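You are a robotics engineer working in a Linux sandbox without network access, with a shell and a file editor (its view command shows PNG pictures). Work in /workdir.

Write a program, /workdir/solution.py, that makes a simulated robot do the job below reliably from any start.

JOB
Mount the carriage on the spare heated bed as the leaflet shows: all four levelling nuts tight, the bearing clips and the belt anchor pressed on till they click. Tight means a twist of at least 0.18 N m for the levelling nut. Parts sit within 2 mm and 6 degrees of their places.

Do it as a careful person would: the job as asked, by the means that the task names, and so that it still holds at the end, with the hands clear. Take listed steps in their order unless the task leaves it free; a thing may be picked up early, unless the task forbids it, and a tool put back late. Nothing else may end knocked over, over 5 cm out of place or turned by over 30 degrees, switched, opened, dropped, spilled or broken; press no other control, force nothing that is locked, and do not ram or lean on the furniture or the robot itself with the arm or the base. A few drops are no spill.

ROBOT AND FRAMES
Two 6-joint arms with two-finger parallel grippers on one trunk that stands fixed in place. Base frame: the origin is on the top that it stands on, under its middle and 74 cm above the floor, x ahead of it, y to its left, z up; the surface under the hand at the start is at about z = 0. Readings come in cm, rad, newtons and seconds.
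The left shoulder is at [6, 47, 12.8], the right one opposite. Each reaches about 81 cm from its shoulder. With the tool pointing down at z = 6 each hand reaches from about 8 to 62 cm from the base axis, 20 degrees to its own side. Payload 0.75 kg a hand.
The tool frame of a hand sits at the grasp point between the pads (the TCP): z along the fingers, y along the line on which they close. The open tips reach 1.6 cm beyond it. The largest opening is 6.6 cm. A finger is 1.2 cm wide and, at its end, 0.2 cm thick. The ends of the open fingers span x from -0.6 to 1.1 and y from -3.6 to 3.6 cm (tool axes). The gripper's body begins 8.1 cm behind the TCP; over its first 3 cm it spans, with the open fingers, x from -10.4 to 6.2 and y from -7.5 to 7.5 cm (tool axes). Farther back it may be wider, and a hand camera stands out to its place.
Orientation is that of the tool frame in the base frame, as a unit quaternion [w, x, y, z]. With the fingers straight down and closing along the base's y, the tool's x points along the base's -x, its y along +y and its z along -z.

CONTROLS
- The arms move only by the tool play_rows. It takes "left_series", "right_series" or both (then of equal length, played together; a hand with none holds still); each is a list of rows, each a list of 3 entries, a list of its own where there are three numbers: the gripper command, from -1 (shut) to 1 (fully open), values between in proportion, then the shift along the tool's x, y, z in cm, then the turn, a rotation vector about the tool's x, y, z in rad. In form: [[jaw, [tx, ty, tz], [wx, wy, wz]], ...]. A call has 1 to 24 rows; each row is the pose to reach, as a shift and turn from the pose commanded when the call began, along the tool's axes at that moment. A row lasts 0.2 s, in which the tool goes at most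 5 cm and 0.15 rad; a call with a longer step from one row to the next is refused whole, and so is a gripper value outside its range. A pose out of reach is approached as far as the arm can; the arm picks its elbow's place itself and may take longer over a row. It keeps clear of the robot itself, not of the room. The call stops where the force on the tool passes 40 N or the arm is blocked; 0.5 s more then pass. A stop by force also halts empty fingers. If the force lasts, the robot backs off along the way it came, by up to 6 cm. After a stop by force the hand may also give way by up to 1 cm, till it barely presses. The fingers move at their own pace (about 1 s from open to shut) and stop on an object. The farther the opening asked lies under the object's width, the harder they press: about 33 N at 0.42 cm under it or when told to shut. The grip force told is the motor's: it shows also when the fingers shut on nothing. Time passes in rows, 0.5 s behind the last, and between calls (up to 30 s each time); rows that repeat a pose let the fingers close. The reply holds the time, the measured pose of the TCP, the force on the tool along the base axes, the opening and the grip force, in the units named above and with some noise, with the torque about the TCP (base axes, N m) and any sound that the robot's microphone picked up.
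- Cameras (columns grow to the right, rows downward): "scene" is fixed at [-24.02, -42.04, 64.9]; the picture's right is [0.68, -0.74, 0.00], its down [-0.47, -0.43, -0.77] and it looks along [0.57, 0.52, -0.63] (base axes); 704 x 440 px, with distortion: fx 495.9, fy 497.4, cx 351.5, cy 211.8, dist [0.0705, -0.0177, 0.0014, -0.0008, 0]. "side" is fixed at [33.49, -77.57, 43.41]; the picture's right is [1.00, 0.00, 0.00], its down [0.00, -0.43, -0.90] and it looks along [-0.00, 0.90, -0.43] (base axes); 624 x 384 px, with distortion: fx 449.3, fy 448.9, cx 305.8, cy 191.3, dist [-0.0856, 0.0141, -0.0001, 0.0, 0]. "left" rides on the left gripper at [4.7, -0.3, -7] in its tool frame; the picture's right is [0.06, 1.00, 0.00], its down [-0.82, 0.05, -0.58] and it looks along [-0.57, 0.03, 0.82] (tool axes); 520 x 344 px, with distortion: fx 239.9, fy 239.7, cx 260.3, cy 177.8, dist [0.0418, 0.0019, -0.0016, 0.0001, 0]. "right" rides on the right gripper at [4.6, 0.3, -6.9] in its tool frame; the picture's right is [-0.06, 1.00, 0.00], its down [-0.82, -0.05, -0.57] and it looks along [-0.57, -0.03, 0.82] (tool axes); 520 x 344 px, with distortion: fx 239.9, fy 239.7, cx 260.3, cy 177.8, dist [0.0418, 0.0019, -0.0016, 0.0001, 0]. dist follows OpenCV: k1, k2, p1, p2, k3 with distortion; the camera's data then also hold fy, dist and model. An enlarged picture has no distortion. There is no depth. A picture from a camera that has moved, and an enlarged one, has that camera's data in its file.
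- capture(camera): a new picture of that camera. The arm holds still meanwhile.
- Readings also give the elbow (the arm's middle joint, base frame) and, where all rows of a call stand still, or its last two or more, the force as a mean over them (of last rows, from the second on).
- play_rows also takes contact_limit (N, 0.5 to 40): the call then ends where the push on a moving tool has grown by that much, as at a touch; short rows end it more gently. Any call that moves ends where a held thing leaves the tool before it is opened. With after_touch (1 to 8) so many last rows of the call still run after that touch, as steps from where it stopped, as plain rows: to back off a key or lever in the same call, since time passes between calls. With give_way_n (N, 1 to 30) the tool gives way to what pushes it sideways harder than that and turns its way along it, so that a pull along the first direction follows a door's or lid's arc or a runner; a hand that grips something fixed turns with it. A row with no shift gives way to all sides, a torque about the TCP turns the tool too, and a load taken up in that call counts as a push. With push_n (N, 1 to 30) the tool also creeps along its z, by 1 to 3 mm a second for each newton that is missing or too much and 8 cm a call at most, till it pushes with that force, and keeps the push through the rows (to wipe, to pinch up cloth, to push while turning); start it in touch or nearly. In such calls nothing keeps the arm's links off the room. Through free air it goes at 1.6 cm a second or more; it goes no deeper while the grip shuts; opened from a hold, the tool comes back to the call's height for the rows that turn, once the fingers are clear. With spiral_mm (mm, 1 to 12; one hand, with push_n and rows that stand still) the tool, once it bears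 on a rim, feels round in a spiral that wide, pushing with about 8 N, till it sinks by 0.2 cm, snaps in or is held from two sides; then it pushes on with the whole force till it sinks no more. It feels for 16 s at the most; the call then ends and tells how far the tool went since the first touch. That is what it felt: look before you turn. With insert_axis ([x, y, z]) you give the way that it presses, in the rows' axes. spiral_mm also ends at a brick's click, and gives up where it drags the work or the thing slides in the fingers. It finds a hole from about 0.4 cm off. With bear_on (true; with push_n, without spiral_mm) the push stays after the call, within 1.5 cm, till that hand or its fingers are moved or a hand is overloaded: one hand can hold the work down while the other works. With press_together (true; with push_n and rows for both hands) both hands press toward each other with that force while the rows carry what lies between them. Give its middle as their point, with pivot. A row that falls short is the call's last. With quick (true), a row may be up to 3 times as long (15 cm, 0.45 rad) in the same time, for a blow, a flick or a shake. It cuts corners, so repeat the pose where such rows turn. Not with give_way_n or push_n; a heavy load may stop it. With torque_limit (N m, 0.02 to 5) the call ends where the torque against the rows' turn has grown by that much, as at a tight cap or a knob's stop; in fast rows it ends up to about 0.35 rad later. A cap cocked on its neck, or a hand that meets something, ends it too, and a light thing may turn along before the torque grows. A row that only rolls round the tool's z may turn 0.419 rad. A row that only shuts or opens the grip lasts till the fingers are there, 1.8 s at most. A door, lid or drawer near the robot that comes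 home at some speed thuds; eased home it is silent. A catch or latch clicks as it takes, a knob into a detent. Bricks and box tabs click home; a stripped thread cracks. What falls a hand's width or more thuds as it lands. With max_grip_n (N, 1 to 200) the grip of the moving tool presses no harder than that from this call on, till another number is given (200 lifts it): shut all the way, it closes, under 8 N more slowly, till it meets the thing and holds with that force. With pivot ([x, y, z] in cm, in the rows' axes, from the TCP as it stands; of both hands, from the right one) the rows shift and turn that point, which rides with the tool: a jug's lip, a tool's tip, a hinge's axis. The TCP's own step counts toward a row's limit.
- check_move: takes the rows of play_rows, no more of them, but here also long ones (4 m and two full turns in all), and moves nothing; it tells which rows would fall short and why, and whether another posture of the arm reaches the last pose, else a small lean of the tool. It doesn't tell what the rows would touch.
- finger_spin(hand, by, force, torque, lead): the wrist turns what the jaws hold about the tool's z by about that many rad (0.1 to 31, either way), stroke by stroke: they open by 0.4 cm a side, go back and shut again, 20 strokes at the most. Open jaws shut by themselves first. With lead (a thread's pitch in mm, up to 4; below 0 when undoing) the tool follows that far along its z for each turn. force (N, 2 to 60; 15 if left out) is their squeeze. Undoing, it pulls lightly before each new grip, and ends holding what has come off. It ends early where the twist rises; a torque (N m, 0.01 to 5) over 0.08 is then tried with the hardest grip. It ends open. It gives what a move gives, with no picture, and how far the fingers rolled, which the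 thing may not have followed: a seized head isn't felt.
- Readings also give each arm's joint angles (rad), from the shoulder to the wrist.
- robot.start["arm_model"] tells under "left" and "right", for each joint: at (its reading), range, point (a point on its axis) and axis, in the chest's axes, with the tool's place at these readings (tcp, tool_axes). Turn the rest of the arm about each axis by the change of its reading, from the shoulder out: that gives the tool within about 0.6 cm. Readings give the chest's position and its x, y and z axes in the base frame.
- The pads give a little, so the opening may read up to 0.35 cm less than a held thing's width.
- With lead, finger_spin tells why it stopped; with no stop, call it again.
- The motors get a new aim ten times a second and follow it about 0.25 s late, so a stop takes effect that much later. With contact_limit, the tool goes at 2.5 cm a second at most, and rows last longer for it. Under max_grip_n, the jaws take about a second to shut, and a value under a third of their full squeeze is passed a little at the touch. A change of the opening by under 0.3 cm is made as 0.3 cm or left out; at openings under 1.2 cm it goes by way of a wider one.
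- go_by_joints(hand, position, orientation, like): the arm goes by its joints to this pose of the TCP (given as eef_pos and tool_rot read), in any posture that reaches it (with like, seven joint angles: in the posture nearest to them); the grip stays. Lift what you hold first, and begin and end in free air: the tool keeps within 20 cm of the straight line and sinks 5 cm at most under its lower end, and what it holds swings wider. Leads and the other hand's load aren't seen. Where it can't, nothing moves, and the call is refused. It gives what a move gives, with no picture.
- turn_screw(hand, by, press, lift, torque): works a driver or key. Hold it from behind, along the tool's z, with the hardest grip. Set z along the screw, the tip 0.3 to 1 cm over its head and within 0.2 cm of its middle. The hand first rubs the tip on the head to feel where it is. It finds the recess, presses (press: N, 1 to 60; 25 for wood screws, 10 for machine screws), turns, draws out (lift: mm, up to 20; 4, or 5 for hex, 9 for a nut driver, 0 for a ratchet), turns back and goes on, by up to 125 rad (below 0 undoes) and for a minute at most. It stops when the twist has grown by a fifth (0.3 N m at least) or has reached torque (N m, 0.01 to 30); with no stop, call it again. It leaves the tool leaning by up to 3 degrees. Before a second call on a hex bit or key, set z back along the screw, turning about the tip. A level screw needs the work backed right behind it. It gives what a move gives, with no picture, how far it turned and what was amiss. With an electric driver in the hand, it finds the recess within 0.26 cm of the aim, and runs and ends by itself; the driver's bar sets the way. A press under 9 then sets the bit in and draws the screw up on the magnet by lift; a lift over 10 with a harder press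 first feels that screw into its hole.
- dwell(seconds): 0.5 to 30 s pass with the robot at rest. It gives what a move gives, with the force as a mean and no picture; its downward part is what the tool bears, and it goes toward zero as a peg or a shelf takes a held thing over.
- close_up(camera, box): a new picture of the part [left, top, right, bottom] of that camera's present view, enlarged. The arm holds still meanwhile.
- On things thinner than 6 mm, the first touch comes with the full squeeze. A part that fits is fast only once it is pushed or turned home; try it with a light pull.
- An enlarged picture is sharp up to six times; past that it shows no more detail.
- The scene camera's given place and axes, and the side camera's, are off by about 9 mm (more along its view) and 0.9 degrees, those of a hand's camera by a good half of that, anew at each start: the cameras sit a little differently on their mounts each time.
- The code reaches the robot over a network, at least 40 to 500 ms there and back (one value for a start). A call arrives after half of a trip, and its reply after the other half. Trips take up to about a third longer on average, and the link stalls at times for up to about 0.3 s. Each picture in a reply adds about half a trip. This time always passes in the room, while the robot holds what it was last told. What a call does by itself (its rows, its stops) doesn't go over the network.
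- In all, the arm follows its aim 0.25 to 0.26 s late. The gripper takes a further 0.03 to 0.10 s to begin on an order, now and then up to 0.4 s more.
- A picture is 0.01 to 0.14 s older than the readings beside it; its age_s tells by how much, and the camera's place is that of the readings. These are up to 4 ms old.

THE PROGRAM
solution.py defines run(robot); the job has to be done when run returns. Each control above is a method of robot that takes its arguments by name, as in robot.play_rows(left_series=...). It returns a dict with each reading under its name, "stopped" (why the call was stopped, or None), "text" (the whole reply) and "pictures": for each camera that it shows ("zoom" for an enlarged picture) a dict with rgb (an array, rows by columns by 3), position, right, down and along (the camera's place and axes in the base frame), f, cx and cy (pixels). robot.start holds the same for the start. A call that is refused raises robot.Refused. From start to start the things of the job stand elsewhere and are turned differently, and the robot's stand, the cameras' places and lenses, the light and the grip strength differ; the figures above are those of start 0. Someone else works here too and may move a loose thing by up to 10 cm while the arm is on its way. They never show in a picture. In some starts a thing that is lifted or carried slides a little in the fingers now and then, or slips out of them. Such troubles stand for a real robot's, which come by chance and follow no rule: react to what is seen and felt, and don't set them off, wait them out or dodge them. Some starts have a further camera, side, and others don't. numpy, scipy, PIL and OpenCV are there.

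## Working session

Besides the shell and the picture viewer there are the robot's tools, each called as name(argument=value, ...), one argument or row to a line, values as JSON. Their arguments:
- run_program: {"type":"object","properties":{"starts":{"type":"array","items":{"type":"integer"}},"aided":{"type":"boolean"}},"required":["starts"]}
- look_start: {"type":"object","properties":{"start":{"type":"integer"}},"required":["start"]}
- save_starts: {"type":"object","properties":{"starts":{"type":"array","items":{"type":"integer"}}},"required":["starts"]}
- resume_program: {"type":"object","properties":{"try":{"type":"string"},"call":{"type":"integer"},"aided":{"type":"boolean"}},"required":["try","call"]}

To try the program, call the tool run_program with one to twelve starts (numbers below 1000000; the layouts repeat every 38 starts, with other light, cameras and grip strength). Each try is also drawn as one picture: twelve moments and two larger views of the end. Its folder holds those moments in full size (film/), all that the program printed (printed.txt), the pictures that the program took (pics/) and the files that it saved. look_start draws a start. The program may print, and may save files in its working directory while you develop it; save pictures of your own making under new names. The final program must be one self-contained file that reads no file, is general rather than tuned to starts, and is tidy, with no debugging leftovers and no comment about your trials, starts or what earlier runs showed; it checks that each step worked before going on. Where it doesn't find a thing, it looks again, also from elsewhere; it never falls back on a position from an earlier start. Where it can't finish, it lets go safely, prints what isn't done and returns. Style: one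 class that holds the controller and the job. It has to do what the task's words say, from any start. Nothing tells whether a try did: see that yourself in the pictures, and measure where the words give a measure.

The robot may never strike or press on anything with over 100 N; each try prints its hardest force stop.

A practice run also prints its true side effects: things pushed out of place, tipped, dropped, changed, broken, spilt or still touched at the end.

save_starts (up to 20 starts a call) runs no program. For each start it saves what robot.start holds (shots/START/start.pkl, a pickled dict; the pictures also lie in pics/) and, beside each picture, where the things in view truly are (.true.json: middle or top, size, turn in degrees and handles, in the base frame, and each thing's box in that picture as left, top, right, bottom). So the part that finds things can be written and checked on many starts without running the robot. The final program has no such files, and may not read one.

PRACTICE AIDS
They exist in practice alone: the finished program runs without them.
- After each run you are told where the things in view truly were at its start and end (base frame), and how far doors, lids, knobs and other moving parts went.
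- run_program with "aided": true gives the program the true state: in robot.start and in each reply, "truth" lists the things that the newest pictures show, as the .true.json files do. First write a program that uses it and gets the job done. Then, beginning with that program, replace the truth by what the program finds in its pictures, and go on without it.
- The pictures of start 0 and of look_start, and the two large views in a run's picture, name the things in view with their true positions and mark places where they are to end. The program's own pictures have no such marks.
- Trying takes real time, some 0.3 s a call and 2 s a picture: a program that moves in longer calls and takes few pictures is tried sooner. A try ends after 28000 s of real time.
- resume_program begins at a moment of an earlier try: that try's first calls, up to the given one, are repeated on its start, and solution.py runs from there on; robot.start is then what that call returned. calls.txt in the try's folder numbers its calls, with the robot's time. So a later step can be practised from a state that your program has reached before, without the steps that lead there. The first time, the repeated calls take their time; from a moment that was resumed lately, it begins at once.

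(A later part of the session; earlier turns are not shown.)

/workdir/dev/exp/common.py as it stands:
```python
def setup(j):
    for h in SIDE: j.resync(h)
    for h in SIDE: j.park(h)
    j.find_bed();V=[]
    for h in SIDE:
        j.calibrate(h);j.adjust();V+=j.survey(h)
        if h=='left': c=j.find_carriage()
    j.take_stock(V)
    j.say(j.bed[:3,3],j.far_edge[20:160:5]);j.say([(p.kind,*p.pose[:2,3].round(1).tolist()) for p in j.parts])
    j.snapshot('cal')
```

run_program(
  starts=[43,47,51,60,52,67,41,74],
)

```text
start 43: the program ran to its end; ended at 2213 s after 1336 calls; force stops 0; side effects: none; picture: runs/036_start43/film.png
truly, at the start (base frame, cm): bed carriage middle [28.6, 55.2, 1.8], turned 32.0 degrees; silicone spacer middle [25.3, -11.2, 0.9], turned 2.0 degrees; linear bearing middle [20.6, -7.7, 0.7], turned 94.0 degrees; silicone spacer middle [21.3, -2.5, 0.9], turned 163.0 degrees; linear bearing middle [40.8, 2.6, 0.7], turned -171.0 degrees; silicone spacer middle [24.9, -5.2, 0.9], turned -104.0 degrees; linear bearing middle [48.9, -19.2, 0.7], turned 32.0 degrees; silicone spacer middle [38.8, -21.7, 0.9], turned 6.0 degrees; linear bearing middle [8.7, -15.8, 0.7], turned -17.0 degrees; levelling nut middle [61.2, -10.2, 0.5], turned -121.0 degrees; levelling nut middle [41.4, -2.9, 0.5], turned 146.0 degrees; levelling nut middle [11.9, -22.6, 0.5], turned 144.0 degrees; levelling nut middle [44.5, 19.0, 0.5], turned -170.0 degrees; bearing clip middle [17.2, -11.6, 1.0], turned -11.0 degrees; bearing clip middle [35.6, 1.7, 1.0], turned 2.0 degrees; bearing clip middle [11.7, 13.2, 1.0], turned -64.0 degrees
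truly, at the end (base frame, cm): bed carriage middle [29.7, 18.1, 3.5], turned -90.0 degrees; silicone spacer middle [22.2, 8.1, 2.0], turned -7.0 degrees; linear bearing middle [33.0, 13.0, 4.0], turned -90.0 degrees; silicone spacer middle [37.2, 8.1, 2.0], turned -8.0 degrees; linear bearing middle [26.2, 23.4, 4.0], turned -90.0 degrees; silicone spacer middle [22.3, 28.0, 2.0], turned -68.0 degrees; linear bearing middle [26.3, 12.9, 4.0], turned -90.0 degrees; silicone spacer middle [37.2, 28.1, 2.0], turned 32.0 degrees; linear bearing middle [33.0, 23.4, 4.0], turned -90.0 degrees; levelling nut middle [37.2, 28.1, 3.8], turned -140.0 degrees; levelling nut middle [22.2, 28.1, 3.8], turned -67.0 degrees; levelling nut middle [22.2, 8.1, 3.8], turned 83.0 degrees; levelling nut middle [37.2, 8.1, 3.8], turned -40.0 degrees; bearing clip middle [33.1, 23.3, 4.3], turned -90.0 degrees; bearing clip middle [26.3, 23.3, 4.3], turned 90.0 degrees; bearing clip middle [26.3, 12.9, 4.3], turned 90.0 degrees
press None stops None

start 47: the program ran to its end; ended at 2606 s after 1458 calls; force stops 0; side effects: none; picture: runs/036_start47/film.png
truly, at the start (base frame, cm): bed carriage middle [40.6, 41.9, 1.8], turned -19.0 degrees; silicone spacer middle [42.2, -28.4, 0.9], turned 163.0 degrees; linear bearing middle [28.0, -24.7, 0.7], turned 48.0 degrees; silicone spacer middle [21.6, -0.5, 0.9], turned 162.0 degrees; linear bearing middle [19.0, -5.4, 0.7], turned -144.0 degrees; silicone spacer middle [27.8, -29.5, 0.9], turned 103.0 degrees; linear bearing middle [24.6, -18.7, 0.7], turned 29.0 degrees; silicone spacer middle [39.2, -7.6, 0.9], turned 21.0 degrees; linear bearing middle [31.7, -32.7, 0.7], turned 108.0 degrees;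 levelling nut middle [41.8, -13.2, 0.5], turned 13.0 degrees; levelling nut middle [28.2, -12.3, 0.5], turned 63.0 degrees; levelling nut middle [15.2, 0.5, 0.5], turned 40.0 degrees; levelling nut middle [52.8, -14.0, 0.5], turned -43.0 degrees; bearing clip middle [48.0, 3.6, 1.0], turned 47.0 degrees; bearing clip middle [54.4, 10.0, 1.0], turned 160.0 degrees; bearing clip middle [13.2, -15.8, 1.0], turned 36.0 degrees
truly, at the end (base frame, cm): bed carriage middle [34.7, 8.1, 3.5], turned -90.0 degrees; silicone spacer middle [42.2, -2.0, 2.0], turned -158.0 degrees; linear bearing middle [31.2, 13.4, 4.0], turned 90.0 degrees; silicone spacer middle [27.2, 18.1, 2.0], turned 158.0 degrees; linear bearing middle [38.0, 3.0, 4.0], turned 90.0 degrees; silicone spacer middle [42.2, 18.1, 2.0], turned 82.0 degrees; linear bearing middle [31.2, 2.9, 4.0], turned 90.0 degrees; silicone spacer middle [27.2, -1.9, 2.0], turned 37.0 degrees; linear bearing middle [38.1, 13.3, 4.0], turned 90.0 degrees; levelling nut middle [42.2, -1.9, 3.8], turned -18.0 degrees; levelling nut middle [27.2, -1.9, 3.8], turned 81.0 degrees; levelling nut middle [27.2, 18.1, 3.8], turned 91.0 degrees; levelling nut middle [42.2, 18.1, 3.8], turned -60.0 degrees; bearing clip middle [31.3, 2.9, 4.3], turned 90.0 degrees; bearing clip middle [38.1, 13.3, 4.3], turned -90.0 degrees; bearing clip middle [31.3, 13.3, 4.3], turned 90.0 degrees
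press None stops None

start 51: the program ran to its end; ended at 2287 s after 1449 calls; force stops 0; side effects: none; picture: runs/036_start51/film.png
truly, at the start (base frame, cm): bed carriage middle [25.1, 36.4, 1.5], turned 76.0 degrees; silicone spacer middle [51.8, 3.1, 0.9], turned 178.0 degrees; linear bearing middle [21.1, 15.2, 0.7], turned 141.0 degrees; silicone spacer middle [36.8, -33.3, 0.9], turned -143.0 degrees; linear bearing middle [46.7, -2.1, 0.7], turned 106.0 degrees; silicone spacer middle [42.4, -23.1, 0.9], turned -4.0 degrees; linear bearing middle [47.3, 3.0, 0.7], turned 130.0 degrees; silicone spacer middle [25.5, -9.1, 0.9], turned 115.0 degrees; linear bearing middle [56.0, -16.0, 0.7], turned -153.0 degrees; levelling nut middle [55.4, -24.2, 0.5], turned 176.0 degrees; levelling nut middle [48.7, -20.0, 0.5], turned -110.0 degrees; levelling nut middle [51.3, 9.2, 0.5], turned -73.0 degrees; levelling nut middle [47.8, -10.2, 0.5], turned -74.0 degrees; bearing clip middle [19.9, -26.2, 1.0], turned 25.0 degrees; bearing clip middle [30.0, -19.3, 1.0], turned -136.0 degrees; bearing clip middle [53.0, -3.8, 1.0], turned 162.0 degrees
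truly, at the end (base frame, cm): bed carriage middle [34.7, 8.1, 3.5], turned 90.0 degrees; silicone spacer middle [42.3, 18.0, 2.0], turned 101.0 degrees; linear bearing middle [38.1, 2.9, 4.0], turned -91.0 degrees; silicone spacer middle [42.3, -2.0, 2.0], turned -94.0 degrees; linear bearing middle [31.3, 3.0, 4.0], turned 90.0 degrees; silicone spacer middle [27.2, -2.0, 2.0], turned 37.0 degrees; linear bearing middle [47.3, 3.0, 0.7], turned 130.0 degrees; silicone spacer middle [27.3, 18.1, 2.0], turned 158.0 degrees; linear bearing middle [31.3, 13.3, 4.0], turned -90.0 degrees; levelling nut middle [27.3, -1.9, 3.8], turned 159.0 degrees; levelling nut middle [42.3, 18.0, 3.8], turned 174.0 degrees; levelling nut middle [27.3, 18.1, 3.8], turned -119.0 degrees; levelling nut middle [42.3, -2.0, 3.8], turned -60.0 degrees; bearing clip middle [19.9, -26.2, 1.0], turned 25.0 degrees; bearing clip middle [30.0, -19.3, 1.0], turned -136.0 degrees; bearing clip middle [26.6, -28.0, 1.0], turned 73.0 degrees
Not done: no bearing could be picked up. Still to be mounted: {'bearing': 1, 'clip': 4, 'anchor': 1}
press None stops None

start 60: the program ran to its end; ended at 2966 s after 1786 calls; force stops 1, the hardest at 40 N; side effects: none; picture: runs/036_start60/film.png
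truly, at the start (base frame, cm): bed carriage middle [32.6, 36.8, 1.9], turned -177.0 degrees; silicone spacer middle [47.6, 5.2, 0.9], turned -112.0 degrees; linear bearing middle [51.2, 10.0, 0.7], turned -87.0 degrees; silicone spacer middle [20.2, 10.1, 0.9], turned 174.0 degrees; linear bearing middle [13.6, 1.6, 0.7], turned -168.0 degrees; silicone spacer middle [37.1, -31.9, 0.9], turned 88.0 degrees; linear bearing middle [24.9, -11.8, 0.7], turned -103.0 degrees; silicone spacer middle [53.7, -20.0, 0.9], turned 75.0 degrees; linear bearing middle [50.7, 0.9, 0.7], turned 152.0 degrees; levelling nut middle [20.1, -23.8, 0.5], turned -8.0 degrees; levelling nut middle [30.1, -27.2, 0.5], turned -94.0 degrees; levelling nut middle [42.3, -19.6, 0.5], turned 179.0 degrees; levelling nut middle [29.4, -18.7, 0.5], turned 101.0 degrees; bearing clip middle [43.8, -9.0, 1.0], turned -6.0 degrees; bearing clip middle [67.1, -16.9, 1.0], turned 178.0 degrees; bearing clip middle [31.5, -32.6, 1.0], turned 14.0 degrees
truly, at the end (base frame, cm): bed carriage middle [34.7, 8.1, 3.5], turned 90.0 degrees; linear bearing middle [31.2, 13.3, 4.0], turned 90.0 degrees; silicone spacer middle [42.3, -2.0, 2.0], turned -157.0 degrees; linear bearing middle [38.0, 2.9, 4.0], turned -91.0 degrees; linear bearing middle [31.2, 2.8, 4.0], turned -90.0 degrees; silicone spacer middle [27.2, -2.0, 2.0], turned 101.0 degrees; linear bearing middle [38.1, 13.3, 4.0], turned 89.0 degrees; levelling nut middle [27.2, -2.0, 3.8], turned -39.0 degrees; levelling nut middle [42.2, 18.0, 3.8], turned -140.0 degrees; levelling nut middle [27.2, 18.0, 3.8], turned 169.0 degrees; levelling nut middle [42.2, -2.0, 3.8], turned 43.0 degrees; bearing clip middle [38.1, 2.9, 4.3], turned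 -90.0 degrees; bearing clip middle [67.1, -16.9, 1.0], turned 178.0 degrees; bearing clip middle [31.3, 2.9, 4.3], turned -90.0 degrees; bearing clip middle [31.3, 13.3, 4.3], turned -90.0 degrees; belt anchor middle [21.6, -3.8, 1.1], turned 25.0 degrees
Not done: no clip could be picked up. Still to be mounted: {'clip': 1, 'anchor': 1}
press None stops 1, the hardest at 40 N

start 52: the program ran to its end; ended at 2110 s after 1417 calls; force stops 0; side effects: none; picture: runs/036_start52/film.png
truly, at the start (base frame, cm): bed carriage middle [32.1, 42.6, 1.7], turned -56.0 degrees; silicone spacer middle [17.2, -9.0, 0.9], turned 95.0 degrees; linear bearing middle [46.7, -8.7, 0.7], turned 173.0 degrees; silicone spacer middle [49.9, 2.7, 0.9], turned 9.0 degrees; linear bearing middle [38.7, -24.4, 1.0], turned -112.0 degrees; silicone spacer middle [11.3, -1.3, 0.9], turned -88.0 degrees; linear bearing middle [17.3, -13.5, 0.7], turned 39.0 degrees; silicone spacer middle [31.2, -19.3, 0.9], turned -125.0 degrees; linear bearing middle [42.7, -7.7, 0.7], turned 174.0 degrees; levelling nut middle [52.0, 15.6, 0.5], turned 84.0 degrees; levelling nut middle [51.4, 8.3, 0.5], turned 44.0 degrees; levelling nut middle [43.6, -19.8, 0.5], turned -105.0 degrees; levelling nut middle [28.4, -26.1, 0.5], turned 115.0 degrees; bearing clip middle [59.6, -26.5, 1.0], turned 20.0 degrees; bearing clip middle [17.7, -30.2, 1.0], turned 20.0 degrees; bearing clip middle [51.5, -10.6, 1.0], turned -68.0 degrees
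truly, at the end (base frame, cm): bed carriage middle [34.7, 8.1, 3.5], turned -90.0 degrees; silicone spacer middle [27.2, -1.9, 2.0], turned 82.0 degrees; linear bearing middle [31.3, 2.9, 4.0], turned -89.0 degrees; silicone spacer middle [42.3, 18.0, 2.0], turned -51.0 degrees; linear bearing middle [31.3, 13.4, 4.0], turned -90.0 degrees; linear bearing middle [38.1, 2.9, 4.1], turned 90.0 degrees; silicone spacer middle [42.3, -2.0, 2.0], turned -56.0 degrees; linear bearing middle [38.1, 13.3, 4.0], turned 90.0 degrees; levelling nut middle [27.3, 18.1, 3.8], turned 69.0 degrees; levelling nut middle [42.3, 18.1, 3.8], turned -62.0 degrees; levelling nut middle [42.3, -1.9, 3.8], turned -71.0 degrees; levelling nut middle [27.3, -1.9, 3.8], turned 105.0 degrees; bearing clip middle [31.3, 2.9, 4.3], turned 90.0 degrees; bearing clip middle [38.1, 2.9, 4.3], turned -90.0 degrees; bearing clip middle [38.2, 13.3, 4.3], turned -90.0 degrees; bearing clip middle [31.4, 13.3, 4.3], turned 90.0 degrees
press None stops None

start 67: the program ran to its end; ended at 231 s after 125 calls; force stops 0; side effects: none; picture: runs/036_start67/film.png
truly, at the start (base frame, cm): bed carriage middle [30.4, 49.6, 1.9], turned 128.0 degrees; silicone spacer middle [25.3, -9.7, 0.9], turned -164.0 degrees; linear bearing middle [12.9, -5.6, 0.7], turned -131.0 degrees; silicone spacer middle [19.0, 12.5, 0.9], turned 117.0 degrees; linear bearing middle [55.5, -13.3, 0.7], turned -62.0 degrees; silicone spacer middle [51.8, -1.5, 0.9], turned -125.0 degrees; linear bearing middle [8.4, 0.8, 0.7], turned -75.0 degrees; silicone spacer middle [46.8, 11.1, 0.9], turned 85.0 degrees; linear bearing middle [46.8, -19.5, 0.7], turned -149.0 degrees; levelling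 nut middle [19.6, -9.5, 0.5], turned -90.0 degrees; levelling nut middle [19.9, 6.8, 0.5], turned 172.0 degrees; levelling nut middle [51.4, 15.7, 0.5], turned 161.0 degrees; levelling nut middle [50.5, 4.8, 0.5], turned -114.0 degrees; bearing clip middle [62.4, -10.6, 1.0], turned 48.0 degrees; bearing clip middle [45.9, -7.5, 1.0], turned 66.0 degrees; bearing clip middle [26.2, -0.1, 1.0], turned 102.0 degrees
truly, at the end (base frame, cm): bed carriage middle [30.4, 49.6, 1.9], turned 128.0 degrees; silicone spacer middle [25.3, -9.7, 0.9], turned -164.0 degrees; linear bearing middle [12.9, -5.6, 0.7], turned -131.0 degrees; silicone spacer middle [42.3, 7.9, 2.0], turned -53.0 degrees; linear bearing middle [55.5, -13.3, 0.7], turned -62.0 degrees; silicone spacer middle [51.8, -1.5, 0.9], turned -125.0 degrees; linear bearing middle [8.4, 0.8, 0.7], turned -75.0 degrees; silicone spacer middle [46.8, 11.1, 0.9], turned 85.0 degrees; linear bearing middle [46.8, -19.5, 0.7], turned -149.0 degrees; levelling nut middle [19.6, -9.5, 0.5], turned -90.0 degrees; levelling nut middle [19.9, 6.8, 0.5], turned 172.0 degrees; levelling nut middle [51.4, 15.7, 0.5], turned 161.0 degrees; levelling nut middle [50.5, 4.8, 0.5], turned -114.0 degrees; bearing clip middle [62.4, -10.6, 1.0], turned 48.0 degrees; bearing clip middle [45.9, -7.5, 1.0], turned 66.0 degrees; bearing clip middle [26.2, -0.1, 1.0], turned 102.0 degrees
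Traceback (most recent call last):
  File "solution.py", line 1662, in run
    try: experiment(job)
         ~~~~~~~~~~^^^^^
  File "solution.py", line 1677, in experiment
    j.work()
    ~~~~~~^^
  File "solution.py", line 1617, in work
    self.mount_part(kind, seat)
    ~~~~~~~~~~~~~~~^^^^^^^^^^^^
  File "solution.py", line 1584, in mount_part
    if self.fit_part(self.fetch(kind, seat), seat):
                     ~~~~~~~~~~^^^^^^^^^^^^
  File "solution.py", line 1358, in fetch
    takers = {hand: self.seat_grips(hand, kind, seat) for hand in SIDE}
                    ~~~~~~~~~~~~~~~^^^^^^^^^^^^^^^^^^
  File "solution.py", line 1203, in seat_grips
    place = self.best_turn(hand, kind, inv(grip.tool), self.bed @ seat)
  File "solution.py", line 1241, in best_turn
    return min(ways, key=cost, default=None)
  File "solution.py", line 1237, in cost
    return self.effort(hand, tool) + 0.07 * tool[:2, 0] @ (self.bed[:2, 3] - place[:2, 3])
           ~~~~~~~~~~~^^^^^^^^^^^^
  File "solution.py", line 1218, in effort
    return 0.2 * abs(joints[5]) + 0.5 * abs(joints[3]) + 5 * max(0, STEADY_ELBOW + 0.15 - joints[2])
                     ~~~~~~^^^
TypeError: 'NoneType' object is not subscriptable
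press None stops None

start 41: the program ran to its end; ended at 2212 s after 1434 calls; force stops 0; side effects: none; picture: runs/036_start41/film.png
truly, at the start (base frame, cm): bed carriage middle [35.4, 41.1, 1.9], turned 136.0 degrees; silicone spacer middle [50.8, -14.3, 0.9], turned -128.0 degrees; linear bearing middle [18.7, 12.9, 0.7], turned 5.0 degrees; silicone spacer middle [49.9, -35.7, 0.9], turned -125.0 degrees; linear bearing middle [28.6, -13.6, 0.7], turned 18.0 degrees; silicone spacer middle [26.4, -20.2, 0.9], turned 85.0 degrees; linear bearing middle [4.8, -18.8, 0.7], turned 168.0 degrees; silicone spacer middle [24.0, -8.0, 0.9], turned -145.0 degrees; linear bearing middle [14.5, -7.2, 0.7], turned 6.0 degrees; levelling nut middle [49.9, 4.7, 0.5], turned 66.0 degrees; levelling nut middle [48.2, 21.2, 0.5], turned -77.0 degrees; levelling nut middle [43.0, -12.8, 0.5], turned -66.0 degrees; levelling nut middle [49.6, -7.4, 0.5], turned 84.0 degrees; bearing clip middle [39.5, -24.7, 1.0], turned -5.0 degrees; bearing clip middle [19.9, -16.8, 1.0], turned -103.0 degrees; bearing clip middle [61.5, -14.3, 1.0], turned -30.0 degrees
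truly, at the end (base frame, cm): bed carriage middle [34.7, 8.0, 3.5], turned 90.0 degrees; silicone spacer middle [42.2, 18.0, 2.0], turned -142.0 degrees; linear bearing middle [38.0, 2.8, 4.0], turned 90.0 degrees; silicone spacer middle [27.2, 18.0, 2.0], turned -53.0 degrees; linear bearing middle [31.2, 2.9, 4.0], turned 90.0 degrees; silicone spacer middle [27.2, -2.1, 2.0], turned 82.0 degrees; linear bearing middle [38.1, 13.3, 4.0], turned 90.0 degrees; silicone spacer middle [42.2, -2.0, 2.0], turned -113.0 degrees; linear bearing middle [31.2, 13.3, 4.0], turned -90.0 degrees; levelling nut middle [42.2, 18.0, 3.8], turned -76.0 degrees; levelling nut middle [27.2, 18.0, 3.8], turned -124.0 degrees; levelling nut middle [27.2, -2.0, 3.8], turned -81.0 degrees; levelling nut middle [42.2, -2.0, 3.8], turned 166.0 degrees; bearing clip middle [31.3, 13.2, 4.3], turned 90.0 degrees; bearing clip middle [31.3, 2.8, 4.3], turned -90.0 degrees; bearing clip middle [38.1, 13.2, 4.3], turned -90.0 degrees
press None stops None

start 74: the program ran to its end; ended at 567 s after 299 calls; force stops 0; side effects: bed carriage is still touched; picture: runs/036_start74/film.png
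truly, at the start (base frame, cm): bed carriage middle [49.4, 42.8, 1.7], turned -17.0 degrees; silicone spacer middle [32.0, -30.5, 0.9], turned 134.0 degrees; linear bearing middle [17.0, 5.2, 0.7], turned 176.0 degrees; silicone spacer middle [30.3, -24.0, 0.9], turned -72.0 degrees; linear bearing middle [18.8, -16.1, 0.7], turned -176.0 degrees; silicone spacer middle [18.9, -31.2, 0.9], turned -27.0 degrees; linear bearing middle [54.1, -27.3, 0.7], turned -83.0 degrees; silicone spacer middle [20.6, 0.6, 0.9], turned 117.0 degrees; linear bearing middle [27.8, -33.2, 0.7], turned 35.0 degrees; levelling nut middle [50.8, 18.1, 0.5], turned 42.0 degrees; levelling nut middle [29.4, -10.5, 0.5], turned 24.0 degrees; levelling nut middle [43.8, -15.1, 0.5], turned -179.0 degrees; levelling nut middle [51.5, 4.3, 0.5], turned -136.0 degrees; bearing clip middle [48.1, -3.2, 1.0], turned 24.0 degrees; bearing clip middle [41.9, -24.8, 1.0], turned 18.0 degrees; bearing clip middle [14.9, -1.7, 1.0], turned 63.0 degrees
truly, at the end (base frame, cm): bed carriage middle [34.9, 42.9, 8.7], turned -17.0 degrees; silicone spacer middle [42.2, -2.0, 2.0], turned -156.0 degrees; linear bearing middle [17.0, 5.2, 0.7], turned 176.0 degrees; silicone spacer middle [42.2, 18.0, 2.0], turned -92.0 degrees; linear bearing middle [18.8, -16.1, 0.7], turned -176.0 degrees; silicone spacer middle [27.2, -2.0, 2.0], turned -8.0 degrees; linear bearing middle [54.1, -27.3, 0.7], turned -83.0 degrees; silicone spacer middle [27.2, 18.0, 2.0], turned 158.0 degrees; linear bearing middle [27.8, -33.2, 0.7], turned 35.0 degrees; levelling nut middle [50.8, 18.1, 0.5], turned 42.0 degrees; levelling nut middle [29.4, -10.5, 0.5], turned 24.0 degrees; levelling nut middle [43.8, -15.1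, 0.5], turned -179.0 degrees; levelling nut middle [51.5, 4.3, 0.5], turned -136.0 degrees; bearing clip middle [48.1, -3.2, 1.0], turned 24.0 degrees; bearing clip middle [41.9, -24.8, 1.0], turned 18.0 degrees; bearing clip middle [14.9, -1.7, 1.0], turned 63.0 degrees
Traceback (most recent call last):
  File "solution.py", line 1662, in run
    try: experiment(job)
         ~~~~~~~~~~^^^^^
  File "solution.py", line 1677, in experiment
    j.work()
    ~~~~~~^^
  File "solution.py", line 1617, in work
    self.mount_part(kind, seat)
    ~~~~~~~~~~~~~~~^^^^^^^^^^^^
  File "solution.py", line 1584, in mount_part
    if self.fit_part(self.fetch(kind, seat), seat):
       ~~~~~~~~~~~~~^^^^^^^^^^^^^^^^^^^^^^^^^^^^^^
  File "solution.py", line 1560, in fit_part
    place = self.engage(hand, seat)
  File "solution.py", line 1417, in engage
    self.carry_level(hand, place @ shift(z=level + 2))
    ~~~~~~~~~~~~~~~~^^^^^^^^^^^^^^^^^^^^^^^^^^^^^^^^^^
  File "solution.py", line 1458, in carry_level
    self.line(hand, shift(x, y, goal[2, 3] + 1.5) @ turn(Z, heading(start)) @ inv(offset))
    ~~~~~~~~~^^^^^^^^^^^^^^^^^^^^^^^^^^^^^^^^^^^^^^^^^^^^^^^^^^^^^^^^^^^^^^^^^^^^^^^^^^^^^
  File "solution.py", line 860, in line
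    return self.follow(hand, path, **limits) if path else self.state
           ~~~~~~~~~~~^^^^^^^^^^^^^^^^^^^^^^
  File "solution.py", line 1636, in follow
    q0=self.joints(hand);c0=self.arms[hand].command.copy();r=super().follow(hand,path,**k);h=self.arms[hand].held
                                                             ~~~~~~~~~~~~~~^^^^^^^^^^^^^^^
  File "solution.py", line 845, in follow
    return self.send(hand, commands, **limits)
           ~~~~~~~~~^^^^^^^^^^^^^^^^^^^^^^^^^^
  File "solution.py", line 807, in send
    reply = self.play(hand, steps, batch[-1], **limits)
  File "solution.py", line 816, in play
    reply = self.call("play_rows", **{hand + "_series": [[jaw, step[:3], step[3:]] for step in steps.tolist()]}, **limits)
  File "solution.py", line 1640, in call
    r=super().call(control,**k)
  File "solution.py", line 745, in call
    reply = getattr(self.robot, control)(**arguments)
  File "/workdir/dev/harness.py", line 8, in g
    try: r=f(**kw)
           ~^^^^^^
Refused: row 2 steps farther than a row can; nothing moved
press None stops None
```

```bash
cd /workdir; ls; wc -l src/*; ls runs | tail -20; cat mk.sh; cat dev/sm.sh
```

```text
dev
mk.sh
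pics
runs
shots
solution.py
src
start0
v
  163 src/a_geometry.py
  152 src/b_shapes.py
  371 src/c_vision.py
  408 src/d_control.py
   80 src/e_find.py
  232 src/f_handle.py
  216 src/g_place.py
 1622 total
029_start0
030_start0
031_start0
032_start0
033_start1
033_start13
033_start2
033_start22
033_start5
033_start9
034_start9
035_start0
036_start41
036_start43
036_start47
036_start51
036_start52
036_start60
036_start67
036_start74
#!/bin/bash
cd /workdir; cat src/[a-z]_*.py > dev/job.py; cat dev/job.py dev/trailer.py dev/exp/common.py dev/exp/$1.py > solution.py; python -c "import ast;ast.parse(open('solution.py').read())"; wc -l dev/job.py
#!/bin/bash
# usage: sm.sh RUN START
grep -v '  trim\|  feel\|gauge\|stroke False\|press \|heard.: .snap' /workdir/runs/$(printf %03d $1)_start$2/dev.txt | cut -c1-${3:-170}
```

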